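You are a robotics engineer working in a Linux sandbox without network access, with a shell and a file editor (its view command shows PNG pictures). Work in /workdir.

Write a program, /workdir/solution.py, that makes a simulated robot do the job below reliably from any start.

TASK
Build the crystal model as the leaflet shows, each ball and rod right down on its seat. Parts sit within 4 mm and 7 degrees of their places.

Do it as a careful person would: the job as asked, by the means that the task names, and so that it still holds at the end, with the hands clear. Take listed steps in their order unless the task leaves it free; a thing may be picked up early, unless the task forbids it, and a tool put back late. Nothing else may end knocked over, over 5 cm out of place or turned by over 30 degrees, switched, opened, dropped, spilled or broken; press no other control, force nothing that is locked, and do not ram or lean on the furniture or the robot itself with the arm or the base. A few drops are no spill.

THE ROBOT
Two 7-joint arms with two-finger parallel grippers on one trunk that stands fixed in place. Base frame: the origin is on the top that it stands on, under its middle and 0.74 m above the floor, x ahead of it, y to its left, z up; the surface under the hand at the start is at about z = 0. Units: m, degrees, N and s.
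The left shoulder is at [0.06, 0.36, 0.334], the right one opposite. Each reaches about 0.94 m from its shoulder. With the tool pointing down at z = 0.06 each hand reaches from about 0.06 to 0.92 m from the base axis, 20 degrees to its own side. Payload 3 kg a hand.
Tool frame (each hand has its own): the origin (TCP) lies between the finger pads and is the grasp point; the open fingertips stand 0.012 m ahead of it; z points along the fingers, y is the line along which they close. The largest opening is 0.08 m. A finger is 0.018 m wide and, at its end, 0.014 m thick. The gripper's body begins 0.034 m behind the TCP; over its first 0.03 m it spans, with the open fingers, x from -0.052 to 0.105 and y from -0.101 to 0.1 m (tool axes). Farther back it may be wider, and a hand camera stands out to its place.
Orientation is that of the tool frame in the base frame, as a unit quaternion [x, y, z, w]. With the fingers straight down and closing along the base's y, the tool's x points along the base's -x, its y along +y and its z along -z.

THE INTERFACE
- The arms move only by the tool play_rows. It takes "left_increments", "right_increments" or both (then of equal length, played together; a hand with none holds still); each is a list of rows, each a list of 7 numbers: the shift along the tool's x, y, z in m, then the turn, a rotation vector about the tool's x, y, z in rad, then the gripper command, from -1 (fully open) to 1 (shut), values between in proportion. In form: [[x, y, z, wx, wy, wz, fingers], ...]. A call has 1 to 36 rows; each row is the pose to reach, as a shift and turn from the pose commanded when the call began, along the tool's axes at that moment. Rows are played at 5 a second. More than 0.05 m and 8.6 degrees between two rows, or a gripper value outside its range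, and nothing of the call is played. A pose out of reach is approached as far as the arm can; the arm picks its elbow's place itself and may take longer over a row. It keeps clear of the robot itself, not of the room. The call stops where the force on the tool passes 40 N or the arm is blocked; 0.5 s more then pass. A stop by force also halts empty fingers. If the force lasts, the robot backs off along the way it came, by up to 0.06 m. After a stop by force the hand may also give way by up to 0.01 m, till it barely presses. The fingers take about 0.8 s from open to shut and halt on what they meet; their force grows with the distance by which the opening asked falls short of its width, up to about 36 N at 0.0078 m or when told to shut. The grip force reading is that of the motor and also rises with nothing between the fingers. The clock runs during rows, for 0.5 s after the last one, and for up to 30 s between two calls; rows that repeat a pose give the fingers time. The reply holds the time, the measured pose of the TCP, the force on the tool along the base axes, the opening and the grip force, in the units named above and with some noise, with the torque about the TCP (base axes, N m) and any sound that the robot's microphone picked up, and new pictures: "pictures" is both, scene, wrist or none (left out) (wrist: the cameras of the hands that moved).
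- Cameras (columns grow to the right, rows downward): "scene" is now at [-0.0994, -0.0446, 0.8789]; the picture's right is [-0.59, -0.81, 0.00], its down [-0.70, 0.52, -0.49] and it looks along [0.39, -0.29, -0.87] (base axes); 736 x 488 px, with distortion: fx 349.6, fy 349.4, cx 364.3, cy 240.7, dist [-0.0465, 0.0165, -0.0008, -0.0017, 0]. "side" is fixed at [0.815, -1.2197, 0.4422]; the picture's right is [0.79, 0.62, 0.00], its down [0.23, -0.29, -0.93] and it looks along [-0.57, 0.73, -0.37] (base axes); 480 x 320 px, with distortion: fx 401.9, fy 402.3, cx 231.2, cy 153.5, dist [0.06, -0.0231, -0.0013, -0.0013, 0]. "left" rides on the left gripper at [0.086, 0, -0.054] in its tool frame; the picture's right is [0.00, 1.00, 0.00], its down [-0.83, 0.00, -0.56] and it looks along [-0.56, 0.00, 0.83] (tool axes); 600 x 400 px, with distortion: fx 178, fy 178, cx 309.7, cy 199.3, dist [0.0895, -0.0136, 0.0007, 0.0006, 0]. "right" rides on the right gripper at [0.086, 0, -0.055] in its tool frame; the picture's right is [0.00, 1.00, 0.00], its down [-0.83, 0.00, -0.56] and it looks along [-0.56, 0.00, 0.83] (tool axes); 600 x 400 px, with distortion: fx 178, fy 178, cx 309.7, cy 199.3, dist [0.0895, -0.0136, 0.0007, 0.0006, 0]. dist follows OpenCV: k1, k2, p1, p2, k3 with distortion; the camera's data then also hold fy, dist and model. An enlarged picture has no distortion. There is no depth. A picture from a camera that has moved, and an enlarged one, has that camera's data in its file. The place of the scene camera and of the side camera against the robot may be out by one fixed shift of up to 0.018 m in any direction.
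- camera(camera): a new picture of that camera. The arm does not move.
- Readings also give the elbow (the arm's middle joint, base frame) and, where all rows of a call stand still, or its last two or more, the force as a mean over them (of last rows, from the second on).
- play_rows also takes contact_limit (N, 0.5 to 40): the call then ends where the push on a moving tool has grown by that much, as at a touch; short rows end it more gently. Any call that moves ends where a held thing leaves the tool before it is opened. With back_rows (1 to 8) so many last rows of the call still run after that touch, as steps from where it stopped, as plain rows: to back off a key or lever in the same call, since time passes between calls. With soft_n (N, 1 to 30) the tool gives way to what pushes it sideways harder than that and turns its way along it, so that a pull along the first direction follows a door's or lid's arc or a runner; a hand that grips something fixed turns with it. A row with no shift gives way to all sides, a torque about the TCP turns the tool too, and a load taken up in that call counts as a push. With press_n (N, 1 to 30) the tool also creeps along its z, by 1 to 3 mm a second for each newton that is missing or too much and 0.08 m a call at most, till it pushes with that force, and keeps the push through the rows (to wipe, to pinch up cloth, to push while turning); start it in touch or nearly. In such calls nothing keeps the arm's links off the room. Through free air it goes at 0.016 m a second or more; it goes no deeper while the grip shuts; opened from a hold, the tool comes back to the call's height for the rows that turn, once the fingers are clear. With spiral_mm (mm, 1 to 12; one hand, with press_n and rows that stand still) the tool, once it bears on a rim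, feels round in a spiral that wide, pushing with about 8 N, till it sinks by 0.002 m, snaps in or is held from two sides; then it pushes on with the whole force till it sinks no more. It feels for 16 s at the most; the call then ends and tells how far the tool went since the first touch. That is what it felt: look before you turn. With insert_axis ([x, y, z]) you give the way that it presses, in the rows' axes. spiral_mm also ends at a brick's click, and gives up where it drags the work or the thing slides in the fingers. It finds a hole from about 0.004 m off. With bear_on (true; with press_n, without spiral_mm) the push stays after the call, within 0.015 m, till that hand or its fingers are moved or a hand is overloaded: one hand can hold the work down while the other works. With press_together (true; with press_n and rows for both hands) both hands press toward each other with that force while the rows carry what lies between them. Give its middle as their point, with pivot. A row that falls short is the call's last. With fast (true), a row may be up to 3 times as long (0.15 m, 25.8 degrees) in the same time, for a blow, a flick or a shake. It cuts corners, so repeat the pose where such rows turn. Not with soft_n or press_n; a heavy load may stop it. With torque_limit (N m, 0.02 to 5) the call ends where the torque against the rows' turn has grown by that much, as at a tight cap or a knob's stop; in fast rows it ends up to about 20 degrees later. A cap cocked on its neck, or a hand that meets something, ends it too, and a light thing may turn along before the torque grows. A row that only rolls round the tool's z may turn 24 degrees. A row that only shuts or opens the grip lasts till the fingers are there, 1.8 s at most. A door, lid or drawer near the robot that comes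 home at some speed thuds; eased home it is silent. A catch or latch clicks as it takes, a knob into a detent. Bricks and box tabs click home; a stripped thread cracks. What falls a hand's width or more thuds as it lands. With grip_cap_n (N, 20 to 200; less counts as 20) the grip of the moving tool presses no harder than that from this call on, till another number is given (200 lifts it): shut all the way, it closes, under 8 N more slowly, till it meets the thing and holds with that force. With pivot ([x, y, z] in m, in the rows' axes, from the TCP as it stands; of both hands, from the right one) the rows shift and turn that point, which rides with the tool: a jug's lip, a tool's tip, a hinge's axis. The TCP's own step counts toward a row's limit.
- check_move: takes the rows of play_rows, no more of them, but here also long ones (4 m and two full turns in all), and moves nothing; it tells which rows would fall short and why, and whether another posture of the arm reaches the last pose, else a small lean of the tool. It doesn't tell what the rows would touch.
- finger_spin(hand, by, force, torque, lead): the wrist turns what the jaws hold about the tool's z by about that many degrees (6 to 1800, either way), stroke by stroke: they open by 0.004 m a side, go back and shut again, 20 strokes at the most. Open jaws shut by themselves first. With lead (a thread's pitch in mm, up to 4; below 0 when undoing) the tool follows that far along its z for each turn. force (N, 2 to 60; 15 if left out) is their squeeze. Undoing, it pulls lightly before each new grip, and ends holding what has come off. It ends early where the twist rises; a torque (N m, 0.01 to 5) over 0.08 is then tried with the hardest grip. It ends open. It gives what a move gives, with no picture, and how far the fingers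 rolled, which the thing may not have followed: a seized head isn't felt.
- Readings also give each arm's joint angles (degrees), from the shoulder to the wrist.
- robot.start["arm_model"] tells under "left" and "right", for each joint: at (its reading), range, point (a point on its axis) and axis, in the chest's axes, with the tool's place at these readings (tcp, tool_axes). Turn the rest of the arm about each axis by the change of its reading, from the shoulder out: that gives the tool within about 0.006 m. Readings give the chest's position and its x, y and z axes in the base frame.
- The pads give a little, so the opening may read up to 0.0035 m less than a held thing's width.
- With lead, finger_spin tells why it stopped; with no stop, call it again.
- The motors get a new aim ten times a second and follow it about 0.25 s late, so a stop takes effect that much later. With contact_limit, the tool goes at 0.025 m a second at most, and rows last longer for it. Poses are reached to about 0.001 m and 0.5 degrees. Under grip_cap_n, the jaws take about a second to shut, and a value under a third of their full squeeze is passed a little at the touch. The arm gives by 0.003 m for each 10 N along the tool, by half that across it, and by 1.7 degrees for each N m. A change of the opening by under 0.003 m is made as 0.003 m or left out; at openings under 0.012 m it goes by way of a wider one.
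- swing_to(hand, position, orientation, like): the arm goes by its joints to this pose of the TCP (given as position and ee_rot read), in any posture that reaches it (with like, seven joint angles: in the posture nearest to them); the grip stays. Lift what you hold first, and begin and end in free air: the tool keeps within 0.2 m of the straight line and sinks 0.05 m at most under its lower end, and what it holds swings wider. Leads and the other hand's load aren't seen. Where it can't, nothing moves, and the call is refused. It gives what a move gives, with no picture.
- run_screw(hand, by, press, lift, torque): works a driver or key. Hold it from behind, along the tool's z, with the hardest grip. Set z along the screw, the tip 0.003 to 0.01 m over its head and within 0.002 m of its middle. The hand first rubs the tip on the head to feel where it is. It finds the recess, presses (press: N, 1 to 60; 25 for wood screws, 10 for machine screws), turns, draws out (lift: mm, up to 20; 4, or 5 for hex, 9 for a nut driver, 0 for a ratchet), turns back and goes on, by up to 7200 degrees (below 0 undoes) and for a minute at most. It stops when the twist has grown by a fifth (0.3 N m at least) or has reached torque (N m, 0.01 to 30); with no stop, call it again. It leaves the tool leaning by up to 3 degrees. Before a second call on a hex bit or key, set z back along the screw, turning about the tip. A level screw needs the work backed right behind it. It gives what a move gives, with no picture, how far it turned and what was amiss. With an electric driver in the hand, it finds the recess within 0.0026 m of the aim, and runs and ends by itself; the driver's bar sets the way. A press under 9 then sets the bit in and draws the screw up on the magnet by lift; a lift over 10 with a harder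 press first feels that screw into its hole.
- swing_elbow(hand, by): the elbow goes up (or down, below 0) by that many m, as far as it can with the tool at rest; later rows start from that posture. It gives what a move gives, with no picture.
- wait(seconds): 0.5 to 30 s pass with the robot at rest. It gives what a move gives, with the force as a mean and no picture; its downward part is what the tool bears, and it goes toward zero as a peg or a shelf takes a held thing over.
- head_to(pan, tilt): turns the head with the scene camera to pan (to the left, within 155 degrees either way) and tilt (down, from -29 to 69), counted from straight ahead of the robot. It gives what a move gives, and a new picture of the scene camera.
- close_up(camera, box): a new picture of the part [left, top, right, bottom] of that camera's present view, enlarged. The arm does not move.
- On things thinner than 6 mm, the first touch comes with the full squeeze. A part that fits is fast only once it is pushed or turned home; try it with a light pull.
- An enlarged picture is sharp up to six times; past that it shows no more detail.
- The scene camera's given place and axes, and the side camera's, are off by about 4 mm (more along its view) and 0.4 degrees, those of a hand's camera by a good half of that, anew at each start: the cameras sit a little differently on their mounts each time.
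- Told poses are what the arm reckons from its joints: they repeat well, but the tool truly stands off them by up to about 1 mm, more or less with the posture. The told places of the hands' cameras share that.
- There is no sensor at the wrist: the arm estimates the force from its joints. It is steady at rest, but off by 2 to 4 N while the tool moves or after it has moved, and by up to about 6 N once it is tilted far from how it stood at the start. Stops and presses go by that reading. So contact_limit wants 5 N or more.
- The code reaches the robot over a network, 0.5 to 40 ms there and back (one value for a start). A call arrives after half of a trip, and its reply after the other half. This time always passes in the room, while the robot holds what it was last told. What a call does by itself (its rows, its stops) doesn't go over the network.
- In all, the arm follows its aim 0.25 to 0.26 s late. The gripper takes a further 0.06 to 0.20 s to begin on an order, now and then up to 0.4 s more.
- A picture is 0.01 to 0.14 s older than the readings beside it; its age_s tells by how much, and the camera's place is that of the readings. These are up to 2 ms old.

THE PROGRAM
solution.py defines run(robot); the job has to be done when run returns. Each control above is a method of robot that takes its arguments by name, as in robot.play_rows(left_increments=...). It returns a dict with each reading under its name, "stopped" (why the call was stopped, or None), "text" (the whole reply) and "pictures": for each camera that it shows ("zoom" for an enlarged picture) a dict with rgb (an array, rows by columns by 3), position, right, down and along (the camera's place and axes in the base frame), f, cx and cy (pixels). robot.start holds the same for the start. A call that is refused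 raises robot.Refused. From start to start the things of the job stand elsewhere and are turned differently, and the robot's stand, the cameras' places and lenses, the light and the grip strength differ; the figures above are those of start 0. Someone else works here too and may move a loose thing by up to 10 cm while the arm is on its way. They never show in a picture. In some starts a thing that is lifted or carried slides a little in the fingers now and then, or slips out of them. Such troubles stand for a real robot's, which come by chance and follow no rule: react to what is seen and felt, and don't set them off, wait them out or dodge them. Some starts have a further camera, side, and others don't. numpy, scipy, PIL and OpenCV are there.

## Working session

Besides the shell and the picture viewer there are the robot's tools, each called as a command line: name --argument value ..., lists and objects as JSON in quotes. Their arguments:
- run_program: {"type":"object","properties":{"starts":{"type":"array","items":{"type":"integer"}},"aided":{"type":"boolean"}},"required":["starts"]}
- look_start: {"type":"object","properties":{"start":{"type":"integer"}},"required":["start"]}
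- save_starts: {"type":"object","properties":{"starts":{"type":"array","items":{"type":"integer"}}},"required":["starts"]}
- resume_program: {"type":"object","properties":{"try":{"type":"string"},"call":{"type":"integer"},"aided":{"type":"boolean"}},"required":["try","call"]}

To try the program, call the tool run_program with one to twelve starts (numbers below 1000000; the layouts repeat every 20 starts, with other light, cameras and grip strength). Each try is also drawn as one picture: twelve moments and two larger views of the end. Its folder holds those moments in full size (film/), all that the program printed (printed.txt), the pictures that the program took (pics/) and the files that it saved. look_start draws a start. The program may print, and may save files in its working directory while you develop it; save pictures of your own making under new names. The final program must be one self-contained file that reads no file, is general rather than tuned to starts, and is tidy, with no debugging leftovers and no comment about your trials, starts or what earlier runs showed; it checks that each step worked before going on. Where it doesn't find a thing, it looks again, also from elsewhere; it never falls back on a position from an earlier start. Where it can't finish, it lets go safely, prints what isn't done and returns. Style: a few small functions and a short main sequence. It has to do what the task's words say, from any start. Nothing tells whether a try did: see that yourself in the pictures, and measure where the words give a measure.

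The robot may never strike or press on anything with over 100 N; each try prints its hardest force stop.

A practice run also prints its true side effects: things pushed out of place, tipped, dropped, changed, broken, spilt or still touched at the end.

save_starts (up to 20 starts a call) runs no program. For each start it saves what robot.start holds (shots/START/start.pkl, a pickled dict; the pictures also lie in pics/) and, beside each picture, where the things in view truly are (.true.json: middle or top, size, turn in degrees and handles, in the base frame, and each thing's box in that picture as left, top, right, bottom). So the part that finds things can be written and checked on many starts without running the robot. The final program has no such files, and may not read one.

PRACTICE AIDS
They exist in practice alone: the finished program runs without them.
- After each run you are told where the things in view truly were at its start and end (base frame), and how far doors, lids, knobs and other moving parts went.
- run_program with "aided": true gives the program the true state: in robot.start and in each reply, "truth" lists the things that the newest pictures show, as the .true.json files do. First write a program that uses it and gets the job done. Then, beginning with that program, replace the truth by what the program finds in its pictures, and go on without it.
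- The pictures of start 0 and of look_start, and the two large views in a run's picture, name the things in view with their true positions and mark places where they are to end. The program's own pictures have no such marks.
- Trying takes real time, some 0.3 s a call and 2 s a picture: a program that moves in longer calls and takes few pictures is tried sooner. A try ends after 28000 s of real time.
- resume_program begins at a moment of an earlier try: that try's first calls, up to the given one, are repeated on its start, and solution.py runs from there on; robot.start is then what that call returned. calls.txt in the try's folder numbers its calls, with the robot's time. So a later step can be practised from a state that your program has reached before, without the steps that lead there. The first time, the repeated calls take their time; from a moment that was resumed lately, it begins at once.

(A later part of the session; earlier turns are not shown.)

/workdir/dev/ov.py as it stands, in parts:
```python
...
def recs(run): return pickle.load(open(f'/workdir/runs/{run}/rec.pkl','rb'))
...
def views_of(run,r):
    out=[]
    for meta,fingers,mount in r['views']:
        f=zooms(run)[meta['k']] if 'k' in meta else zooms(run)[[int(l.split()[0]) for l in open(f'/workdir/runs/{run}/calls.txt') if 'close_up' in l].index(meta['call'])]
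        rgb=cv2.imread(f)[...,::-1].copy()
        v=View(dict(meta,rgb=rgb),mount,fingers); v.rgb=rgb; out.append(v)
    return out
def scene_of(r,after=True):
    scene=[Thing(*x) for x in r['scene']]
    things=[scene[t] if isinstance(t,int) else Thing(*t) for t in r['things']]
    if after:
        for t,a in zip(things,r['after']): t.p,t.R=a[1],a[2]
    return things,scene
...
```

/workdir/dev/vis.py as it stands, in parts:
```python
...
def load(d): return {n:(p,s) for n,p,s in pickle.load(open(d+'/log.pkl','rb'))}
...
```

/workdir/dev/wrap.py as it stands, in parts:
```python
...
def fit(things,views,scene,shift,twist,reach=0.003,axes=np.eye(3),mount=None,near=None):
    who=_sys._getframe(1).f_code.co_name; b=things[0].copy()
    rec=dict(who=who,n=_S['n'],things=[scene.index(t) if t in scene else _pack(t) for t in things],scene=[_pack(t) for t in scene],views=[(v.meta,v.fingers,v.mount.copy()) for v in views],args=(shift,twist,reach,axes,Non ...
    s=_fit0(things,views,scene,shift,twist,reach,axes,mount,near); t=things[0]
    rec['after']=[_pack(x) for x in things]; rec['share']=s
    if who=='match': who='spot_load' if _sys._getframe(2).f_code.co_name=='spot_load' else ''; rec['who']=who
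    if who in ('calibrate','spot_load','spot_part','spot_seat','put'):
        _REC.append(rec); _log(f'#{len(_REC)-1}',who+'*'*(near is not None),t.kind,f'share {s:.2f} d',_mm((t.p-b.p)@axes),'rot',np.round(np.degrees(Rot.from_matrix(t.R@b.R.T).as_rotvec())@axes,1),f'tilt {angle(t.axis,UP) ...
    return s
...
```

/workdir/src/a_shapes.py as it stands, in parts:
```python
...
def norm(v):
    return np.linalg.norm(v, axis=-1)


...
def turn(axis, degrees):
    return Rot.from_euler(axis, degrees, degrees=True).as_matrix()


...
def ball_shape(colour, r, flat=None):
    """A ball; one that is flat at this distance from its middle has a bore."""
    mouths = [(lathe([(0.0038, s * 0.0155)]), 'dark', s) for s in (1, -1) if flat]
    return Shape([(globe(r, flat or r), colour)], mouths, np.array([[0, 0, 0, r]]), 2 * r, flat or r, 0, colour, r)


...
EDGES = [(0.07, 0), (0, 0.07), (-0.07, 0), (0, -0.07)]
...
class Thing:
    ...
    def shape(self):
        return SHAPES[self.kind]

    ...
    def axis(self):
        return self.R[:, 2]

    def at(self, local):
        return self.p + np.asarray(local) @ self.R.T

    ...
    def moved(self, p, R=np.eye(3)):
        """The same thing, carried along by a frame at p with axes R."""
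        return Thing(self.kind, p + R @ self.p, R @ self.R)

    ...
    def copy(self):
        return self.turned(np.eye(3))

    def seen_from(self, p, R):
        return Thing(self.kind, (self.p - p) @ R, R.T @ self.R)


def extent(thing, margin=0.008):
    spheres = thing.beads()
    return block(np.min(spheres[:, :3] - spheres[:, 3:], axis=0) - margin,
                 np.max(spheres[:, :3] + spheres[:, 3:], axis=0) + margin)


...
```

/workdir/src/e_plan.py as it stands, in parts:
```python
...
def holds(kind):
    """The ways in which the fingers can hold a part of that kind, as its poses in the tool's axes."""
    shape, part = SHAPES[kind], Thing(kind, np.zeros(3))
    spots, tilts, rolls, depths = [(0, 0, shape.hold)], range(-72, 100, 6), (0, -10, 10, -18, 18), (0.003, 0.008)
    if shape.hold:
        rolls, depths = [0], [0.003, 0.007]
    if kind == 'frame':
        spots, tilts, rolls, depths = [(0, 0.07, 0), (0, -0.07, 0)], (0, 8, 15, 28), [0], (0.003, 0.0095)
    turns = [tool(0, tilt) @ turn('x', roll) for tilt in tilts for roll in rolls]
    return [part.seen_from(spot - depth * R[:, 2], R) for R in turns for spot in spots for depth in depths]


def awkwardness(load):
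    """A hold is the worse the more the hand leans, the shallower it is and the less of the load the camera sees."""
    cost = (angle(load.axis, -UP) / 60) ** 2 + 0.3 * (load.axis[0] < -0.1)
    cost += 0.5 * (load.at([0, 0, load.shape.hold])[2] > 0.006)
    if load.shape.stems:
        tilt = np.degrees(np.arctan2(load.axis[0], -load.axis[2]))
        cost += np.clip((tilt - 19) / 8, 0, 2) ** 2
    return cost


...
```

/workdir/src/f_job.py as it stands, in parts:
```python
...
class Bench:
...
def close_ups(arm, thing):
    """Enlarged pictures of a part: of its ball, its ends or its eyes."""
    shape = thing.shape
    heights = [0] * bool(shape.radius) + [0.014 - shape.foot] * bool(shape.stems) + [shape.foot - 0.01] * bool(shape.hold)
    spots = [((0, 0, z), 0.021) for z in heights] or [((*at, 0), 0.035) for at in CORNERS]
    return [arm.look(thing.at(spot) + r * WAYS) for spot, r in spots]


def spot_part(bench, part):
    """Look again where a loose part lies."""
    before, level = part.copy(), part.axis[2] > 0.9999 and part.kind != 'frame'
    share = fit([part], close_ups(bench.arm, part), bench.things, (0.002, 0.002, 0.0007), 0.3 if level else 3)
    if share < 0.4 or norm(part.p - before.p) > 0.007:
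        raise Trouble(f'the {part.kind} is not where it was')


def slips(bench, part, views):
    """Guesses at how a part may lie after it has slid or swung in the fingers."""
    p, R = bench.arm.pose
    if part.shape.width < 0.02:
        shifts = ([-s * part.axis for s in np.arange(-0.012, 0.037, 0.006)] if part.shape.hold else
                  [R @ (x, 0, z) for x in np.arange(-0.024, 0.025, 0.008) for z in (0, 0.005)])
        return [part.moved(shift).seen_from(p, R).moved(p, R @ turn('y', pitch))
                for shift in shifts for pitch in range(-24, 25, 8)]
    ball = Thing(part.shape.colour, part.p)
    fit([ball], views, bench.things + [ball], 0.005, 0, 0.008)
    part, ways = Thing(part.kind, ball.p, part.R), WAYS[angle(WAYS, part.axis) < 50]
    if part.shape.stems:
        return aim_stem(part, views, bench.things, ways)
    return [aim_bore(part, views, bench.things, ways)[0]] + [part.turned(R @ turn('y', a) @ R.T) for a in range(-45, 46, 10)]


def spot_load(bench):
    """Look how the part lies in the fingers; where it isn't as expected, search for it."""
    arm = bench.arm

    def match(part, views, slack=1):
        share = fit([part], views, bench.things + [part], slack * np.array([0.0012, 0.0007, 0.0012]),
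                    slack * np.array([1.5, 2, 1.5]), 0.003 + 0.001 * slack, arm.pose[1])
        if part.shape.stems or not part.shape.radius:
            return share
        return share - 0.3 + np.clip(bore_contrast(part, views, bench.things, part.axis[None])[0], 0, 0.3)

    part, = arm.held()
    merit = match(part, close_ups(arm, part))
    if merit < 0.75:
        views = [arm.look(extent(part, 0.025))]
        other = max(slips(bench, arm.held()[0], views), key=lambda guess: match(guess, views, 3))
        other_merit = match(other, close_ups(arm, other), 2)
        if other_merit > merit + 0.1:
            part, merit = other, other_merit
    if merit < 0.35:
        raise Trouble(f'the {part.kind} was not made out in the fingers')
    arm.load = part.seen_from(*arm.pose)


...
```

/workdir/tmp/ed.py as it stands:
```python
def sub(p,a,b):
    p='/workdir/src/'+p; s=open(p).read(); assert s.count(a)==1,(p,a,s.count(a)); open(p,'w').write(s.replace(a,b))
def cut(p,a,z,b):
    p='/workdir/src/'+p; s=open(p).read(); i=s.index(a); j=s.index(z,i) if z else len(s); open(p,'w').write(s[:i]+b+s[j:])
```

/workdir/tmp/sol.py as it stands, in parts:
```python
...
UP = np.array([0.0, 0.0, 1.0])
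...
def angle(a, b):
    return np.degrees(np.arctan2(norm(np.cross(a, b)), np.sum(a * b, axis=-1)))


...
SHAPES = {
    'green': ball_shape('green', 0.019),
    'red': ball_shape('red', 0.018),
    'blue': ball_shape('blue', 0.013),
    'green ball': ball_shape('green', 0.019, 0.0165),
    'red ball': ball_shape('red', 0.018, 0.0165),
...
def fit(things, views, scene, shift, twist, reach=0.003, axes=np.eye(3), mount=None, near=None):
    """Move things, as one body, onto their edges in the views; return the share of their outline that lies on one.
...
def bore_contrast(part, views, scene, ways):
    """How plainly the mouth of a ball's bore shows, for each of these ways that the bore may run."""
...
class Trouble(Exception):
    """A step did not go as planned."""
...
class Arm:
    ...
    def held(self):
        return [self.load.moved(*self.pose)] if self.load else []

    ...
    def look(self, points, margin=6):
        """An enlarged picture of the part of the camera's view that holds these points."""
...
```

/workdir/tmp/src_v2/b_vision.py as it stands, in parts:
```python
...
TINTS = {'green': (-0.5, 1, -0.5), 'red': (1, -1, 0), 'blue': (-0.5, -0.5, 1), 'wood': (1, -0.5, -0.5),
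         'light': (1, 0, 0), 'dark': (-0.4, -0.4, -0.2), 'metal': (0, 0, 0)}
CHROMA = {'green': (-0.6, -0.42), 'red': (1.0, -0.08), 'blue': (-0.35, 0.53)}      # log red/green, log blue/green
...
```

```bash
cd /workdir; cat > tmp/t35.py <<'EOF'
import sys; sys.path.insert(0,'/workdir/dev')
from ov import *
M={k:list(SHAPES[k].marks) for k in ('green ball','red ball')}
for run in sys.argv[1:]:
    R=recs(run); out=[]
    for i,r in enumerate(R[:60]):
        if r['who'] not in('spot_load',) or r['after'][0][0] not in M or R[i-1]['who']=='slips': continue
        V=views_of(run,r); res=[]
        for tone in ('dark','metal'):
            for k in M: SHAPES[k].marks[:]=[(c,tone,s) for c,_,s in M[k]]
            things,scene=scene_of(r,False); s=fit(things,V,scene,*r['args']); res.append((s,things[0]))
        out.append(f"#{i} "+'/'.join(f'{s:.2f}' for s,_ in res)+' '+'/'.join(f'{angle(t.axis,UP):.1f}' for _,t in res))
    print(run,' | '.join(out[:16]))
EOF
python3 tmp/t35.py 018_start{0,11,15} 017_start2
```

```text
018_start0 #4 0.77/1.00 0.7/0.4 | #5 0.71/0.70 0.6/0.7 | #9 0.66/0.94 0.7/3.3 | #13 0.66/0.69 0.1/0.7 | #17 0.69/0.94 0.4/3.5 | #21 0.70/0.69 0.7/0.9 | #24 0.66/0.69 8.8/8.7 | #28 0.59/0.93 38.7/36.1 | #31 0.64/0.93 0.5/3.5 | #35 0.73/0.78 0.1/0.0 | #39 0.71/0.73 0.2/0.2 | #44 0.96/0.96 1.7/1.7 | #47 0.95/0.95 0.5/0.5 | #51 0.90/0.90 0.0/0.0 | #55 0.89/0.89 1.2/1.2
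018_start11 #4 0.90/0.91 1.0/1.0 | #5 0.94/0.94 1.1/1.1 | #7 0.98/0.98 0.3/0.3 | #9 0.96/0.96 1.1/1.1 | #12 0.83/0.83 1.9/1.8 | #15 0.91/0.91 1.2/1.2 | #19 0.94/0.94 0.6/0.6 | #23 0.91/0.91 0.6/0.6 | #28 0.83/0.83 0.8/0.8 | #31 0.96/0.97 1.1/1.1 | #33 0.98/0.98 0.7/0.7 | #35 0.91/0.93 0.4/0.4 | #40 0.79/0.79 1.0/1.0 | #43 0.90/0.90 0.6/0.6 | #47 0.92/0.92 0.1/0.1 | #51 0.82/0.82 0.6/0.6
018_start15 #5 0.77/0.77 0.3/0.3 | #6 0.74/0.99 0.9/0.7 | #10 0.87/0.94 1.2/1.4 | #12 0.89/0.88 0.3/0.4 | #15 0.93/0.93 1.0/1.0 | #16 0.96/0.96 0.9/0.9 | #18 0.94/0.94 0.3/0.3 | #20 0.92/0.92 0.9/0.9 | #23 0.93/0.91 0.9/0.8 | #26 0.97/0.97 2.0/2.0 | #31 1.00/1.00 5.6/5.6 | #34 1.00/1.00 0.3/0.3 | #38 1.00/1.00 0.3/0.3 | #42 0.99/0.99 1.4/1.4 | #47 0.92/0.92 1.0/1.0 | #48 0.95/0.95 0.4/0.4
017_start2 #4 0.98/0.98 0.3/0.3 | #5 0.96/0.97 0.3/0.3 | #7 0.96/0.96 0.3/0.4 | #9 0.94/0.94 0.2/0.2 | #12 0.93/0.92 1.6/1.6 | #13 0.93/0.93 0.4/0.4 | #15 0.92/0.93 0.2/0.3 | #17 0.85/0.83 1.4/1.4 | #20 0.85/0.84 1.8/1.6 | #21 0.94/0.94 1.1/1.1 | #23 0.93/0.93 0.7/0.7 | #25 0.92/0.94 2.0/2.0 | #28 0.91/0.92 0.9/1.0 | #29 0.92/0.93 0.9/0.8 | #31 0.95/0.94 0.1/0.1 | #33 0.86/0.85 1.4/1.4
```

```bash
cd /workdir/tmp; cat > e1.py <<'EOF'
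from ed import *
sub('a_shapes.py',"s * 0.0155)]), 'dark', s)","s * 0.0155)]), 'bore', s)")
sub('b_vision.py',"'metal': (0, 0, 0)}","'metal': (0, 0, 0), 'bore': (0, 0, 0)}")
sub('e_plan.py',"[0], (0.003, 0.0095)","[0], (0.005, 0.0095)")
sub('e_plan.py',"    cost += 0.5 * (load.at([0, 0, load.shape.hold])[2] > 0.006)\n","    grasp = load.at([0, 0, load.shape.hold])[2] if load.kind != 'frame' else load.p[2] - load.p[0] * load.axis[0]\n    cost += (grasp > 0.006) * (2 if load.kind == 'frame' else 0.5)\n")
sub('e_plan.py',"    grasp = load.at([0, 0, load.shape.hold])[2] if load.kind != 'frame' else load.p[2] - load.p[0] * load.axis[0]\n    cost += (grasp > 0.006) * (2 if load.kind == 'frame' else 0.5)\n","    cost += (load.at([0, 0, load.shape.hold])[2] > 0.006) * (2 if load.kind == 'frame' else 0.5)\n")
cut('f_job.py',"def spot_part","def slips",'''def spot_part(bench, part):
    """Look again where a loose part lies."""
    before, views = part.copy(), close_ups(bench.arm, part)
    twist = (0.3, 0.3, 2) if part.axis[2] > 0.9999 else 3
    for reach in (0.003, 0.007):
        part.p, part.R = before.p, before.R
        share = fit([part], views, bench.things, (0.002, 0.002, 0.0007), twist, reach)
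        if share > 0.6:
            break
    if share < 0.4 or norm(part.p - before.p) > 0.008:
        raise Trouble(f'the {part.kind} is not where it was')


def rocked(frame):
    """The frame tipped a little either way about each of its sides."""
    sides = [(frame.at((*at, 0)), frame.R @ turn('z', 90 * i)) for i, at in enumerate(EDGES)]
    return [frame.seen_from(p, R).moved(p, R @ turn('y', tip)) for p, R in sides for tip in (-5, -2.5, 2.5, 5)]


''')
cut('f_job.py',"    part, = arm.held()\n    merit = match","    if merit < 0.35",'''    def settle(part, slack):
        views = close_ups(arm, part)
        merits = {part: match(part, views, slack)}
        if part.kind == 'frame' and merits[part] < 0.85:
            merits.update((guess, match(guess, views)) for guess in rocked(part))
        return max(merits.items(), key=lambda pair: pair[1])

    part, merit = settle(arm.held()[0], 1)
    if merit < 0.72:
        wide = [arm.look(extent(part, 0.025))]
        other, other_merit = settle(max(slips(bench, arm.held()[0], wide), key=lambda guess: match(guess, wide, 3)), 2)
        if other_merit > merit + 0.1:
            part, merit = other, other_merit
''')
sub('f_job.py',"return share - 0.3 + np.clip(bore_contrast(part, views, bench.things, part.axis[None])[0], 0, 0.3)","return share - 0.3 + np.clip(2 * bore_contrast(part, views, bench.things, part.axis[None])[0], 0, 0.3)")
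EOF
python3 e1.py; cd ..; python3 - <<'EOF'
s=open('/workdir/dev/wrap.py').read()
s=s.replace("""who='spot_load' if _sys._getframe(2).f_code.co_name=='spot_load' else ''""","""who='spot_load' if _sys._getframe(2).f_code.co_name=='settle' else ''""")
open('/workdir/dev/wrap.py','w').write(s)
EOF
dev/mk.sh; (python3 tmp/t21.py 0 5 & python3 tmp/t21.py 15 19; wait) 2>&1 | cut -c1-400
```

```text
1547 solution.py
15 cpu 34 t 550 swings 14 minx 1.000 miss 0.6 built 20 5 6 5 3
0 cpu 37 t 555 swings 14 minx 1.000 miss 1.2 built 20 5 6 5 3
19 cpu 36 t 569 swings 19 minx 1.000 miss 0.6 built 20 5 6 5 3
5 cpu 35 t 552 swings 15 minx 1.000 miss 0.6 built 20 5 6 5 3
```

run_program --starts '[19,20,24,25,28,30,33,34,36,37,38,21]' --aided true

```text
start 19: the program ran to its end; ended at 772 s after 766 calls; force stops 0; side effects: none; picture: runs/020_start19/film.png
truly, at the start (base frame, m): crystal model base middle [0.26, -0.492, 0.018], turned 18.0 degrees; green ball middle [0.395, -0.883, 0.025], turned 90.0 degrees; green ball middle [0.395, -0.829, 0.025], turned 90.0 degrees; green ball middle [0.395, -0.721, 0.025], turned 90.0 degrees; green ball middle [0.395, -0.667, 0.025], turned 90.0 degrees; green ball middle [0.34, -0.883, 0.025], turned 90.0 degrees; green ball middle [0.34, -0.775, 0.025], turned 90.0 degrees; green ball middle [0.34, -0.721, 0.025], turned 90.0 degrees; green ball middle [0.34, -0.667, 0.025], turned 90.0 degrees; red ball middle [0.395, -0.775, 0.025], turned 90.0 degrees; red ball middle [0.34, -0.829, 0.025], turned 90.0 degrees; square frame middle [0.222, -0.775, 0.021], turned 90.0 degrees; stemmed red ball middle [0.335, -0.32, 0.073], turned 90.0 degrees; corner rod middle [0.215, -0.32, 0.075], turned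 90.0 degrees; stemmed red ball middle [0.335, -0.26, 0.073], turned 90.0 degrees; corner rod middle [0.215, -0.26, 0.075], turned 90.0 degrees
truly, at the end (base frame, m): crystal model base middle [0.26, -0.492, 0.018], turned 18.0 degrees; green ball middle [0.171, -0.448, 0.18], turned 49.0 degrees; green ball middle [0.215, -0.58, 0.041], turned 92.0 degrees; green ball middle [0.215, -0.581, 0.18], turned 119.0 degrees; green ball middle [0.348, -0.536, 0.18], turned 81.0 degrees; green ball middle [0.172, -0.448, 0.041], turned 169.0 degrees; green ball middle [0.304, -0.404, 0.041], turned 171.0 degrees; green ball middle [0.348, -0.537, 0.041], turned 109.0 degrees; green ball middle [0.304, -0.404, 0.18], turned 130.0 degrees; red ball middle [0.259, -0.492, 0.181], turned 109.0 degrees; red ball middle [0.26, -0.492, 0.041], turned 122.0 degrees; square frame middle [0.26, -0.492, 0.16], turned 108.0 degrees; stemmed red ball middle [0.238, -0.425, 0.069], turned 70.0 degrees; corner rod middle [0.172, -0.448, 0.107], turned 70.0 degrees; stemmed red ball middle [0.193, -0.514, 0.069], turned 50.0 degrees; corner rod middle [0.348, -0.537, 0.107], turned 6.0 degrees
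Looking again: no corner rod was found that can be brought to its seat.
The model is built.

start 20: the program ran to its end; ended at 722 s after 622 calls; force stops 1, the hardest at 40 N; side effects: none; picture: runs/020_start20/film.png
truly, at the start (base frame, m): crystal model base middle [0.255, -0.5, 0.018], turned 95.0 degrees; green ball middle [0.356, -0.881, 0.025], turned 87.0 degrees; green ball middle [0.359, -0.827, 0.025], turned 87.0 degrees; green ball middle [0.363, -0.719, 0.025], turned 87.0 degrees; green ball middle [0.366, -0.665, 0.025], turned 87.0 degrees; green ball middle [0.301, -0.878, 0.025], turned 87.0 degrees; green ball middle [0.306, -0.77, 0.025], turned 87.0 degrees; green ball middle [0.308, -0.717, 0.025], turned 87.0 degrees; green ball middle [0.311, -0.663, 0.025], turned 87.0 degrees; red ball middle [0.361, -0.773, 0.025], turned 87.0 degrees; red ball middle [0.304, -0.824, 0.025], turned 87.0 degrees; square frame middle [0.188, -0.765, 0.021], turned 87.0 degrees; stemmed red ball middle [0.305, -0.322, 0.073], turned 92.0 degrees; corner rod middle [0.185, -0.327, 0.075], turned 92.0 degrees; stemmed red ball middle [0.303, -0.262, 0.073], turned 92.0 degrees; corner rod middle [0.183, -0.267, 0.075], turned 92.0 degrees
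truly, at the end (base frame, m): crystal model base middle [0.254, -0.5, 0.018], turned 95.0 degrees; green ball middle [0.179, -0.436, 0.181], turned 167.0 degrees; green ball middle [0.19, -0.575, 0.181], turned 77.0 degrees; green ball middle [0.319, -0.424, 0.18], turned 118.0 degrees; green ball middle [0.33, -0.564, 0.18], turned 78.0 degrees; green ball middle [0.179, -0.435, 0.041], turned 168.0 degrees; green ball middle [0.318, -0.424, 0.041], turned 117.0 degrees; green ball middle [0.191, -0.575, 0.041], turned 88.0 degrees; green ball middle [0.33, -0.563, 0.041], turned 98.0 degrees; red ball middle [0.255, -0.5, 0.181], turned 107.0 degrees; red ball middle [0.255, -0.499, 0.041], turned 168.0 degrees; square frame middle [0.254, -0.499, 0.16], turned 95.0 degrees; stemmed red ball middle [0.185, -0.505, 0.069], turned 53.0 degrees; corner rod middle [0.33, -0.563, 0.107], turned 42.0 degrees; stemmed red ball middle [0.249, -0.43, 0.069], turned 62.0 degrees; corner rod middle [0.319, -0.424, 0.107], turned 52.0 degrees
The model is built.

start 24: the program ran to its end; ended at 689 s after 612 calls; force stops 0; side effects: none; picture: runs/020_start24/film.png
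truly, at the start (base frame, m): crystal model base middle [0.314, -0.503, 0.018], turned 92.0 degrees; green ball middle [0.448, -0.883, 0.025], turned 90.0 degrees; green ball middle [0.448, -0.829, 0.025], turned 90.0 degrees; green ball middle [0.447, -0.721, 0.025], turned 90.0 degrees; green ball middle [0.447, -0.667, 0.025], turned 90.0 degrees; green ball middle [0.393, -0.884, 0.025], turned 90.0 degrees; green ball middle [0.392, -0.776, 0.025], turned 90.0 degrees; green ball middle [0.392, -0.722, 0.025], turned 90.0 degrees; green ball middle [0.366, -0.657, 0.025], turned -68.0 degrees; red ball middle [0.447, -0.775, 0.025], turned 90.0 degrees; red ball middle [0.393, -0.83, 0.025], turned 90.0 degrees; square frame middle [0.274, -0.776, 0.021], turned 90.0 degrees; stemmed red ball middle [0.385, -0.32, 0.073], turned 90.0 degrees; corner rod middle [0.265, -0.32, 0.075], turned 90.0 degrees; stemmed red ball middle [0.385, -0.26, 0.073], turned 90.0 degrees; corner rod middle [0.265, -0.26, 0.075], turned 90.0 degrees
truly, at the end (base frame, m): crystal model base middle [0.314, -0.503, 0.018], turned 92.0 degrees; green ball middle [0.382, -0.431, 0.18], turned 130.0 degrees; green ball middle [0.247, -0.575, 0.181], turned 100.0 degrees; green ball middle [0.386, -0.571, 0.041], turned 97.0 degrees; green ball middle [0.241, -0.435, 0.181], turned 60.0 degrees; green ball middle [0.387, -0.57, 0.18], turned 150.0 degrees; green ball middle [0.247, -0.575, 0.041], turned 93.0 degrees; green ball middle [0.382, -0.431, 0.041], turned 128.0 degrees; green ball middle [0.242, -0.435, 0.041], turned -179.0 degrees; red ball middle [0.315, -0.503, 0.041], turned 111.0 degrees; red ball middle [0.314, -0.503, 0.181], turned 120.0 degrees; square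 frame middle [0.314, -0.503, 0.16], turned 92.0 degrees; stemmed red ball middle [0.244, -0.505, 0.069], turned 50.0 degrees; corner rod middle [0.242, -0.435, 0.107], turned 50.0 degrees; stemmed red ball middle [0.316, -0.573, 0.069], turned 0.0 degrees; corner rod middle [0.386, -0.571, 0.107], turned 27.0 degrees
The model is built.

start 25: the program ran to its end; ended at 2913 s after 1864 calls; force stops 3, the hardest at 58 N; side effects: cell rod3 on the floor; picture: runs/020_start25/film.png
truly, at the start (base frame, m): crystal model base middle [0.306, -0.491, 0.018], turned 90.0 degrees; green ball middle [0.457, -0.879, 0.025], turned 91.0 degrees; green ball middle [0.456, -0.825, 0.025], turned 91.0 degrees; green ball middle [0.453, -0.717, 0.025], turned 91.0 degrees; green ball middle [0.452, -0.663, 0.025], turned 91.0 degrees; green ball middle [0.402, -0.88, 0.025], turned 91.0 degrees; green ball middle [0.4, -0.772, 0.025], turned 91.0 degrees; green ball middle [0.398, -0.718, 0.025], turned 91.0 degrees; green ball middle [0.397, -0.664, 0.025], turned 91.0 degrees; red ball middle [0.455, -0.771, 0.025], turned 91.0 degrees; red ball middle [0.401, -0.826, 0.025], turned 91.0 degrees; square frame middle [0.282, -0.775, 0.021], turned 91.0 degrees; stemmed red ball middle [0.385, -0.32, 0.073], turned 90.0 degrees; corner rod middle [0.265, -0.32, 0.075], turned 90.0 degrees; stemmed red ball middle [0.385, -0.26, 0.073], turned 90.0 degrees; corner rod middle [0.265, -0.26, 0.075], turned 90.0 degrees
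truly, at the end (base frame, m): crystal model base middle [0.306, -0.491, 0.018], turned 90.0 degrees; green ball middle [0.457, -0.879, 0.025], turned 91.0 degrees; green ball middle [0.456, -0.825, 0.025], turned 91.0 degrees; green ball middle [0.453, -0.717, 0.025], turned 91.0 degrees; green ball middle [0.452, -0.663, 0.025], turned 91.0 degrees; green ball middle [0.235, -0.421, 0.041], turned -165.0 degrees; green ball middle [0.236, -0.561, 0.041], turned 92.0 degrees; green ball middle [0.375, -0.421, 0.041], turned 171.0 degrees; green ball middle [0.376, -0.561, 0.041], turned 101.0 degrees; red ball middle [0.455, -0.771, 0.025], turned 91.0 degrees; red ball middle [0.306, -0.491, 0.041], turned 110.0 degrees; square frame middle [0.282, -0.775, 0.021], turned 91.0 degrees; stemmed red ball middle [0.236, -0.491, 0.069], turned 70.0 degrees; corner rod middle [0.376, -0.421, 0.107], turned 71.0 degrees; stemmed red ball middle [0.306, -0.561, 0.069], turned 0.0 degrees; corner rod middle [0.236, -0.561, 0.107], turned 36.0 degrees
Looking again: the red ball cannot be brought to a seat as it is held.
Looking again: the red ball cannot be brought to a seat as it is held.
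Looking again: the red ball had to be laid down on the way.
Looking again: the red ball cannot be brought to a seat as it is held.
Looking again: the corner rod slipped out of the fingers.
Looking again: the corner rod is not where it was.
Looking again: a move was stopped: stopped in row 4 (left hand): the force on the tool passed its limit at 58 N (the readings are from after the stop) (hand on the other arm); the commanded pose is now the measured one.
Looking again: the corner rod is not where it was.
Looking again: the fingers missed the corner rod.
Looking again: the corner rod is not where it was.
Looking again: no corner rod was found that can be brought to its seat.
Looking again: the corner rod is not where it was.
Looking again: the corner rod is not where it was.
Looking again: the corner rod is not where it was.
Looking again: the corner rod is not where it was.
Looking again: the corner rod is not where it was.
Looking again: the corner rod is not where it was.
Looking again: a move was stopped: stopped in row 30 (left hand): the force on the tool passed its limit at 42 N (the readings are from after the stop) (hand on the other arm); the commanded pose is now the measured one.
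Looking again: the fingers missed the corner rod.
Looking again: a move was stopped: stopped in row 2 (right hand): the force on the tool passed its limit at 50 N (the readings are from after the stop) (hand on the other arm); the commanded pose is now the measured one.
Not on its seat: corner rod, frame, green ball, green ball, green ball, green ball, red ball

start 28: the program ran to its end; ended at 740 s after 674 calls; force stops 0; side effects: none; picture: runs/020_start28/film.png
truly, at the start (base frame, m): crystal model base middle [0.336, -0.524, 0.018], turned 88.0 degrees; green ball middle [0.48, -0.936, 0.025], turned 86.0 degrees; green ball middle [0.484, -0.882, 0.025], turned 86.0 degrees; green ball middle [0.492, -0.774, 0.025], turned 86.0 degrees; green ball middle [0.496, -0.721, 0.025], turned 86.0 degrees; green ball middle [0.425, -0.932, 0.025], turned 86.0 degrees; green ball middle [0.433, -0.824, 0.025], turned 86.0 degrees; green ball middle [0.437, -0.77, 0.025], turned 86.0 degrees; green ball middle [0.402, -0.691, 0.025], turned -3.0 degrees; red ball middle [0.488, -0.828, 0.025], turned 86.0 degrees; red ball middle [0.429, -0.878, 0.025], turned 86.0 degrees; square frame middle [0.315, -0.815, 0.021], turned 86.0 degrees; stemmed red ball middle [0.406, -0.369, 0.073], turned 91.0 degrees; corner rod middle [0.286, -0.37, 0.075], turned 91.0 degrees; stemmed red ball middle [0.406, -0.309, 0.073], turned 91.0 degrees; corner rod middle [0.286, -0.31, 0.075], turned 91.0 degrees
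truly, at the end (base frame, m): crystal model base middle [0.336, -0.524, 0.018], turned 88.0 degrees; green ball middle [0.404, -0.597, 0.181], turned 66.0 degrees; green ball middle [0.263, -0.592, 0.181], turned 95.0 degrees; green ball middle [0.409, -0.457, 0.18], turned 116.0 degrees; green ball middle [0.269, -0.452, 0.18], turned 56.0 degrees; green ball middle [0.403, -0.597, 0.041], turned 106.0 degrees; green ball middle [0.263, -0.592, 0.041], turned 95.0 degrees; green ball middle [0.407, -0.457, 0.041], turned 134.0 degrees; green ball middle [0.268, -0.452, 0.041], turned -43.0 degrees; red ball middle [0.335, -0.524, 0.181], turned 106.0 degrees; red ball middle [0.335, -0.524, 0.041], turned 105.0 degrees; square frame middle [0.336, -0.525, 0.16], turned 178.0 degrees; stemmed red ball middle [0.338, -0.455, 0.069], turned 101.0 degrees; corner rod middle [0.404, -0.597, 0.107], turned 62.0 degrees; stemmed red ball middle [0.405, -0.527, 0.069], turned 61.0 degrees; corner rod middle [0.408, -0.457, 0.107], turned 73.0 degrees
Looking again: the stemmed ball slipped out of the fingers.
Looking again: the corner rod slipped out of the fingers.
The model is built.

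start 30: the program ran to its end; ended at 678 s after 611 calls; force stops 0; side effects: none; picture: runs/020_start30/film.png
truly, at the start (base frame, m): crystal model base middle [0.325, -0.548, 0.018], turned -92.0 degrees; green ball middle [0.445, -0.933, 0.025], turned 90.0 degrees; green ball middle [0.445, -0.879, 0.025], turned 90.0 degrees; green ball middle [0.445, -0.771, 0.025], turned 90.0 degrees; green ball middle [0.445, -0.717, 0.025], turned 90.0 degrees; green ball middle [0.39, -0.933, 0.025], turned 90.0 degrees; green ball middle [0.39, -0.825, 0.025], turned 90.0 degrees; green ball middle [0.39, -0.771, 0.025], turned 90.0 degrees; green ball middle [0.357, -0.702, 0.025], turned 111.0 degrees; red ball middle [0.445, -0.825, 0.025], turned 90.0 degrees; red ball middle [0.39, -0.879, 0.025], turned 90.0 degrees; square frame middle [0.272, -0.825, 0.021], turned 90.0 degrees; stemmed red ball middle [0.417, -0.375, 0.073], turned 90.0 degrees; corner rod middle [0.297, -0.375, 0.075], turned 90.0 degrees; stemmed red ball middle [0.417, -0.315, 0.073], turned 90.0 degrees; corner rod middle [0.297, -0.315, 0.075], turned 90.0 degrees
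truly, at the end (base frame, m): crystal model base middle [0.325, -0.548, 0.018], turned -92.0 degrees; green ball middle [0.393, -0.621, 0.18], turned 99.0 degrees; green ball middle [0.252, -0.615, 0.18], turned 90.0 degrees; green ball middle [0.258, -0.476, 0.181], turned 99.0 degrees; green ball middle [0.398, -0.481, 0.18], turned 130.0 degrees; green ball middle [0.392, -0.62, 0.041], turned 111.0 degrees; green ball middle [0.253, -0.616, 0.041], turned 89.0 degrees; green ball middle [0.398, -0.481, 0.041], turned 120.0 degrees; green ball middle [0.258, -0.476, 0.041], turned 130.0 degrees; red ball middle [0.325, -0.549, 0.181], turned 101.0 degrees; red ball middle [0.325, -0.548, 0.041], turned 112.0 degrees; square frame middle [0.325, -0.548, 0.16], turned 178.0 degrees; stemmed red ball middle [0.327, -0.478, 0.069], turned 70.0 degrees; corner rod middle [0.257, -0.476, 0.107], turned 68.0 degrees; stemmed red ball middle [0.323, -0.618, 0.069], turned 60.0 degrees; corner rod middle [0.393, -0.621, 0.107], turned 37.0 degrees
The model is built.

start 33: the program ran to its end; ended at 1685 s after 1232 calls; force stops 0; side effects: none; picture: runs/020_start33/film.png
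truly, at the start (base frame, m): crystal model base middle [0.347, -0.499, 0.018], turned 76.0 degrees; green ball middle [0.41, -0.885, 0.025], turned 88.0 degrees; green ball middle [0.411, -0.831, 0.025], turned 88.0 degrees; green ball middle [0.414, -0.723, 0.025], turned 88.0 degrees; green ball middle [0.416, -0.669, 0.025], turned 88.0 degrees; green ball middle [0.355, -0.884, 0.025], turned 88.0 degrees; green ball middle [0.358, -0.776, 0.025], turned 88.0 degrees; green ball middle [0.359, -0.722, 0.025], turned 88.0 degrees; green ball middle [0.361, -0.668, 0.025], turned 88.0 degrees; red ball middle [0.413, -0.777, 0.025], turned 88.0 degrees; red ball middle [0.356, -0.83, 0.025], turned 88.0 degrees; square frame middle [0.24, -0.772, 0.021], turned 88.0 degrees; stemmed red ball middle [0.406, -0.318, 0.073], turned 93.0 degrees; corner rod middle [0.286, -0.324, 0.075], turned 93.0 degrees; stemmed red ball middle [0.403, -0.258, 0.073], turned 93.0 degrees; corner rod middle [0.283, -0.264, 0.075], turned 93.0 degrees
truly, at the end (base frame, m): crystal model base middle [0.346, -0.499, 0.018], turned 76.0 degrees; green ball middle [0.432, -0.448, 0.18], turned 133.0 degrees; green ball middle [0.295, -0.414, 0.18], turned 168.0 degrees; green ball middle [0.262, -0.55, 0.18], turned 88.0 degrees; green ball middle [0.398, -0.584, 0.18], turned 58.0 degrees; green ball middle [0.397, -0.584, 0.041], turned 118.0 degrees; green ball middle [0.295, -0.414, 0.041], turned 108.0 degrees; green ball middle [0.431, -0.448, 0.041], turned 97.0 degrees; green ball middle [0.262, -0.55, 0.041], turned 25.0 degrees; red ball middle [0.347, -0.499, 0.181], turned 109.0 degrees; red ball middle [0.346, -0.499, 0.041], turned 118.0 degrees; square frame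 middle [0.346, -0.499, 0.16], turned 166.0 degrees; stemmed red ball middle [0.278, -0.482, 0.069], turned 52.0 degrees; corner rod middle [0.431, -0.448, 0.107], turned 73.0 degrees; stemmed red ball middle [0.363, -0.431, 0.069], turned 62.0 degrees; corner rod middle [0.262, -0.55, 0.107], turned 25.0 degrees
Looking again: a pose was out of reach.
Looking again: the corner rod slipped out of the fingers.
Looking again: no corner rod was found that can be brought to its seat.
Looking again: the corner rod is not where it was.
Looking again: no corner rod was found that can be brought to its seat.
Looking again: the corner rod is not where it was.
Looking again: the corner rod is not where it was.
The model is built.

start 34: the program ran to its end; ended at 654 s after 615 calls; force stops 0; side effects: none; picture: runs/020_start34/film.png
truly, at the start (base frame, m): crystal model base middle [0.327, -0.549, 0.018], turned 7.0 degrees; green ball middle [0.45, -0.926, 0.025], turned 94.0 degrees; green ball middle [0.447, -0.872, 0.025], turned 94.0 degrees; green ball middle [0.44, -0.764, 0.025], turned 94.0 degrees; green ball middle [0.436, -0.71, 0.025], turned 94.0 degrees; green ball middle [0.395, -0.93, 0.025], turned 94.0 degrees; green ball middle [0.388, -0.822, 0.025], turned 94.0 degrees; green ball middle [0.385, -0.768, 0.025], turned 94.0 degrees; green ball middle [0.369, -0.698, 0.025], turned -8.0 degrees; red ball middle [0.443, -0.818, 0.025], turned 94.0 degrees; red ball middle [0.392, -0.876, 0.025], turned 94.0 degrees; square frame middle [0.27, -0.83, 0.021], turned 94.0 degrees; stemmed red ball middle [0.385, -0.37, 0.073], turned 90.0 degrees; corner rod middle [0.265, -0.37, 0.075], turned 90.0 degrees; stemmed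 red ball middle [0.385, -0.31, 0.073], turned 90.0 degrees; corner rod middle [0.265, -0.31, 0.075], turned 90.0 degrees
truly, at the end (base frame, m): crystal model base middle [0.327, -0.549, 0.018], turned 7.0 degrees; green ball middle [0.405, -0.611, 0.18], turned 113.0 degrees; green ball middle [0.389, -0.471, 0.18], turned 125.0 degrees; green ball middle [0.249, -0.488, 0.181], turned 103.0 degrees; green ball middle [0.266, -0.627, 0.18], turned 83.0 degrees; green ball middle [0.405, -0.611, 0.041], turned 114.0 degrees; green ball middle [0.249, -0.488, 0.041], turned -176.0 degrees; green ball middle [0.388, -0.471, 0.041], turned 123.0 degrees; green ball middle [0.266, -0.627, 0.041], turned -8.0 degrees; red ball middle [0.328, -0.55, 0.181], turned 113.0 degrees; red ball middle [0.327, -0.55, 0.041], turned 114.0 degrees; square frame middle [0.327, -0.549, 0.16], turned 97.0 degrees; stemmed red ball middle [0.319, -0.48, 0.069], turned 70.0 degrees; corner rod middle [0.405, -0.611, 0.107], turned 55.0 degrees; stemmed red ball middle [0.335, -0.619, 0.069], turned 20.0 degrees; corner rod middle [0.388, -0.471, 0.107], turned 60.0 degrees
The model is built.

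start 36: the program ran to its end; ended at 758 s after 647 calls; force stops 0; side effects: none; picture: runs/020_start36/film.png
truly, at the start (base frame, m): crystal model base middle [0.302, -0.511, 0.018], turned 88.0 degrees; green ball middle [0.461, -0.892, 0.025], turned 89.0 degrees; green ball middle [0.462, -0.838, 0.025], turned 89.0 degrees; green ball middle [0.463, -0.73, 0.025], turned 89.0 degrees; green ball middle [0.464, -0.677, 0.025], turned 89.0 degrees; green ball middle [0.406, -0.892, 0.025], turned 89.0 degrees; green ball middle [0.407, -0.784, 0.025], turned 89.0 degrees; green ball middle [0.408, -0.73, 0.025], turned 89.0 degrees; green ball middle [0.388, -0.66, 0.025], turned -89.0 degrees; red ball middle [0.462, -0.784, 0.025], turned 89.0 degrees; red ball middle [0.407, -0.838, 0.025], turned 89.0 degrees; square frame middle [0.289, -0.782, 0.021], turned 89.0 degrees; stemmed red ball middle [0.375, -0.333, 0.073], turned 85.0 degrees; corner rod middle [0.256, -0.323, 0.075], turned 85.0 degrees; stemmed red ball middle [0.38, -0.273, 0.073], turned 85.0 degrees; corner rod middle [0.261, -0.263, 0.075], turned 85.0 degrees
truly, at the end (base frame, m): crystal model base middle [0.302, -0.511, 0.018], turned 88.0 degrees; green ball middle [0.375, -0.444, 0.18], turned 129.0 degrees; green ball middle [0.23, -0.58, 0.181], turned 89.0 degrees; green ball middle [0.37, -0.584, 0.18], turned 118.0 degrees; green ball middle [0.235, -0.439, 0.181], turned 59.0 degrees; green ball middle [0.37, -0.584, 0.041], turned 110.0 degrees; green ball middle [0.375, -0.444, 0.041], turned 128.0 degrees; green ball middle [0.23, -0.579, 0.041], turned 79.0 degrees; green ball middle [0.234, -0.439, 0.041], turned 172.0 degrees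; red ball middle [0.302, -0.511, 0.181], turned 109.0 degrees; red ball middle [0.302, -0.512, 0.041], turned 79.0 degrees; square frame middle [0.302, -0.511, 0.16], turned 88.0 degrees; stemmed red ball middle [0.299, -0.581, 0.069], turned 15.0 degrees; corner rod middle [0.37, -0.584, 0.107], turned -12.0 degrees; stemmed red ball middle [0.232, -0.509, 0.069], turned 15.0 degrees; corner rod middle [0.375, -0.444, 0.107], turned 47.0 degrees
The model is built.

start 37: the program ran to its end; ended at 3947 s after 2529 calls; force stops 0; side effects: none; picture: runs/020_start37/film.png
truly, at the start (base frame, m): crystal model base middle [0.328, -0.499, 0.018], turned -102.0 degrees; green ball middle [0.445, -0.883, 0.025], turned 90.0 degrees; green ball middle [0.445, -0.829, 0.025], turned 90.0 degrees; green ball middle [0.445, -0.721, 0.025], turned 90.0 degrees; green ball middle [0.445, -0.667, 0.025], turned 90.0 degrees; green ball middle [0.39, -0.883, 0.025], turned 90.0 degrees; green ball middle [0.39, -0.775, 0.025], turned 90.0 degrees; green ball middle [0.39, -0.721, 0.025], turned 90.0 degrees; green ball middle [0.39, -0.667, 0.025], turned 90.0 degrees; red ball middle [0.445, -0.775, 0.025], turned 90.0 degrees; red ball middle [0.39, -0.829, 0.025], turned 90.0 degrees; square frame middle [0.272, -0.775, 0.021], turned 90.0 degrees; stemmed red ball middle [0.373, -0.32, 0.073], turned 88.0 degrees; corner rod middle [0.253, -0.316, 0.075], turned 88.0 degrees; stemmed red ball middle [0.375, -0.26, 0.073], turned 88.0 degrees; corner rod middle [0.255, -0.256, 0.075], turned 88.0 degrees
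truly, at the end (base frame, m): crystal model base middle [0.328, -0.499, 0.018], turned -102.0 degrees; green ball middle [0.445, -0.883, 0.025], turned 90.0 degrees; green ball middle [0.445, -0.829, 0.025], turned 90.0 degrees; green ball middle [0.445, -0.721, 0.025], turned 90.0 degrees; green ball middle [0.445, -0.667, 0.025], turned 90.0 degrees; green ball middle [0.411, -0.445, 0.041], turned 129.0 degrees; green ball middle [0.273, -0.416, 0.041], turned -179.0 degrees; green ball middle [0.245, -0.554, 0.041], turned 91.0 degrees; green ball middle [0.382, -0.582, 0.041], turned 100.0 degrees; red ball middle [0.445, -0.775, 0.025], turned 90.0 degrees; red ball middle [0.328, -0.499, 0.041], turned 118.0 degrees; square frame middle [0.272, -0.771, 0.021], turned 90.0 degrees; stemmed red ball middle [0.259, -0.485, 0.069], turned 58.0 degrees; corner rod middle [0.245, -0.554, 0.107], turned 38.0 degrees; stemmed red ball middle [0.313, -0.567, 0.069], turned 48.0 degrees; corner rod middle [0.271, -0.61, 0.008], turned 58.0 degrees
Looking again: the corner rod slipped out of the fingers.
Looking again: the corner rod has swung in the fingers.
Looking again: the corner rod did not go onto its seat.
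Looking again: the corner rod did not go onto its seat.
Looking again: the corner rod had to be laid down on the way.
Looking again: the corner rod is not where it was.
Looking again: the corner rod is not where it was.
Looking again: no corner rod was found that can be brought to its seat.
Looking again: the corner rod is not where it was.
Looking again: no corner rod was found that can be brought to its seat.
Looking again: the corner rod is not where it was.
Looking again: the fingers missed the corner rod.
Looking again: no corner rod was found that can be brought to its seat.
Looking again: no corner rod was found that can be brought to its seat.
Looking again: the fingers missed the corner rod.
Looking again: no corner rod was found that can be brought to its seat.
Looking again: no corner rod was found that can be brought to its seat.
Looking again: the fingers missed the corner rod.
Looking again: the fingers missed the corner rod.
Looking again: the corner rod is not where it was.
Not on its seat: corner rod, corner rod, frame, green ball, green ball, green ball, green ball, red ball

start 38: the program ran to its end; ended at 668 s after 629 calls; force stops 0; side effects: none; picture: runs/020_start38/film.png
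truly, at the start (base frame, m): crystal model base middle [0.398, -0.54, 0.018], turned 88.0 degrees; green ball middle [0.495, -0.917, 0.025], turned 93.0 degrees; green ball middle [0.492, -0.863, 0.025], turned 93.0 degrees; green ball middle [0.486, -0.755, 0.025], turned 93.0 degrees; green ball middle [0.483, -0.701, 0.025], turned 93.0 degrees; green ball middle [0.44, -0.92, 0.025], turned 93.0 degrees; green ball middle [0.434, -0.812, 0.025], turned 93.0 degrees; green ball middle [0.431, -0.758, 0.025], turned 93.0 degrees; green ball middle [0.428, -0.705, 0.025], turned 93.0 degrees; red ball middle [0.489, -0.809, 0.025], turned 93.0 degrees; red ball middle [0.437, -0.866, 0.025], turned 93.0 degrees; square frame middle [0.316, -0.819, 0.021], turned 93.0 degrees; stemmed red ball middle [0.414, -0.374, 0.073], turned 87.0 degrees; corner rod middle [0.294, -0.369, 0.075], turned 87.0 degrees; stemmed red ball middle [0.417, -0.315, 0.073], turned 87.0 degrees; corner rod middle [0.297, -0.309, 0.075], turned 87.0 degrees
truly, at the end (base frame, m): crystal model base middle [0.398, -0.54, 0.018], turned 88.0 degrees; green ball middle [0.466, -0.612, 0.18], turned 84.0 degrees; green ball middle [0.326, -0.608, 0.18], turned 93.0 degrees; green ball middle [0.33, -0.468, 0.18], turned 114.0 degrees; green ball middle [0.47, -0.472, 0.18], turned 152.0 degrees; green ball middle [0.469, -0.472, 0.041], turned 147.0 degrees; green ball middle [0.33, -0.468, 0.041], turned 104.0 degrees; green ball middle [0.326, -0.608, 0.041], turned 94.0 degrees; green ball middle [0.466, -0.612, 0.041], turned 111.0 degrees; red ball middle [0.398, -0.54, 0.181], turned 114.0 degrees; red ball middle [0.398, -0.54, 0.041], turned 114.0 degrees; square frame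 middle [0.398, -0.54, 0.16], turned 178.0 degrees; stemmed red ball middle [0.468, -0.542, 0.069], turned 67.0 degrees; corner rod middle [0.466, -0.612, 0.107], turned 69.0 degrees; stemmed red ball middle [0.328, -0.538, 0.069], turned 47.0 degrees; corner rod middle [0.469, -0.472, 0.107], turned 56.0 degrees
Looking again: the green ball slipped out of the fingers.
The model is built.

start 21: the program ran to its end; ended at 793 s after 840 calls; force stops 0; side effects: none; picture: runs/020_start21/film.png
truly, at the start (base frame, m): crystal model base middle [0.298, -0.495, 0.018], turned -82.0 degrees; green ball middle [0.364, -0.883, 0.025], turned 87.0 degrees; green ball middle [0.367, -0.829, 0.025], turned 87.0 degrees; green ball middle [0.374, -0.721, 0.025], turned 87.0 degrees; green ball middle [0.377, -0.667, 0.025], turned 87.0 degrees; green ball middle [0.309, -0.88, 0.025], turned 87.0 degrees; green ball middle [0.315, -0.772, 0.025], turned 87.0 degrees; green ball middle [0.319, -0.718, 0.025], turned 87.0 degrees; green ball middle [0.322, -0.664, 0.025], turned 87.0 degrees; red ball middle [0.37, -0.775, 0.025], turned 87.0 degrees; red ball middle [0.312, -0.826, 0.025], turned 87.0 degrees; square frame middle [0.198, -0.765, 0.021], turned 87.0 degrees; stemmed red ball middle [0.339, -0.325, 0.073], turned 86.0 degrees; corner rod middle [0.22, -0.316, 0.075], turned 86.0 degrees; stemmed red ball middle [0.344, -0.265, 0.073], turned 86.0 degrees; corner rod middle [0.224, -0.256, 0.075], turned 86.0 degrees
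truly, at the end (base frame, m): crystal model base middle [0.298, -0.495, 0.018], turned -82.0 degrees; green ball middle [0.218, -0.436, 0.18], turned 156.0 degrees; green ball middle [0.238, -0.575, 0.18], turned 87.0 degrees; green ball middle [0.358, -0.416, 0.181], turned 136.0 degrees; green ball middle [0.219, -0.436, 0.041], turned 36.0 degrees; green ball middle [0.377, -0.554, 0.041], turned 116.0 degrees; green ball middle [0.238, -0.575, 0.041], turned 46.0 degrees; green ball middle [0.357, -0.416, 0.041], turned 97.0 degrees; green ball middle [0.377, -0.555, 0.18], turned 107.0 degrees; red ball middle [0.298, -0.495, 0.181], turned 116.0 degrees; red ball middle [0.298, -0.495, 0.041], turned 66.0 degrees; square frame middle [0.298, -0.495, 0.16], turned 98.0 degrees; stemmed red ball middle [0.229, -0.505, 0.069], turned 46.0 degrees; corner rod middle [0.377, -0.554, 0.107], turned -16.0 degrees; stemmed red ball middle [0.307, -0.564, 0.069], turned 6.0 degrees; corner rod middle [0.357, -0.416, 0.107], turned -5.0 degrees
Looking again: no corner rod was found that can be brought to its seat.
The model is built.
```

```bash
cd /workdir; python3 dev/sum.py 020 19 20 21 24 28 30 34 36 38 | cut -c1-330
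```

```text
020_start19 elb -0.08  |S gr re gr gr gr ce st st st st co co co 
   [ 527  479.5] TROUBLE in take : no corner rod was found that can be brought to its seat
   |S co fr gr re gr gr gr |S 
   [ 766  772.4] END cpu 101
020_start20 elb -0.08  |S ?#10 gr re gr gr gr ce st st st st co co co co fr gr re gr gr gr |S 
   [ 622  722.2] END cpu 71
020_start21 elb -0.08  
   #2 S {} built 0 ['stemmed ball (331.2 -53.8 11.6) tilt 81 head 26 ']
   gr re gr gr gr ce st st st st co co 
   [ 569  461.0] TROUBLE in take : no corner rod was found that can be brought to its seat
   |S co co fr gr re gr gr gr |S 
   [ 840  793.2] END cpu 116
020_start24 elb -0.07  |S gr gr ?#22 re gr gr ce st st st st co co co co fr gr gr re gr gr |S 
   [ 612  689.4] END cpu 69
020_start28 elb -0.06  |S gr gr ?#22 re gr gr ce st 
   [ 227  273.8] TROUBLE in take : the stemmed ball slipped out of the fingers
   |S ?#70 st st st co co 
   [ 415  472.2] TROUBLE in take : the corner rod slipped out of the fingers
   |S co co fr gr gr re gr(2.7) gr |S 
   [ 674  739.8] END cpu 82
020_start30 elb -0.07  |S gr gr re gr gr ce st st st st co co co co fr gr gr re gr gr |S 
   [ 611  678.3] END cpu 69
020_start34 elb -0.08  |S gr gr(10.2,2.2) re gr gr ce st st st st co co co co fr gr re gr gr gr |S 
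   [ 615  654.4] END cpu 71
020_start36 elb -0.05 {'the right upper arm leant on something, up to 4 N'} 
   #2 S {'stemmed ball': 1} built 0 []
   #3 S {} built 0 ['stemmed ball (376.7 -22.3 19.0) tilt 83 head 85 ']
   gr gr re gr gr ce st st st st co co co co fr gr gr re gr gr |S 
   [ 647  757.5] END cpu 89
020_start38 elb -0.04  |S gr gr re 
   [ 108  150.4] TROUBLE in take : the green ball slipped out of the fingers
   |S gr gr ce st st st st co co co co fr gr ?#158 gr(2.8) re gr gr |S 
   [ 629  668.1] END cpu 82
```

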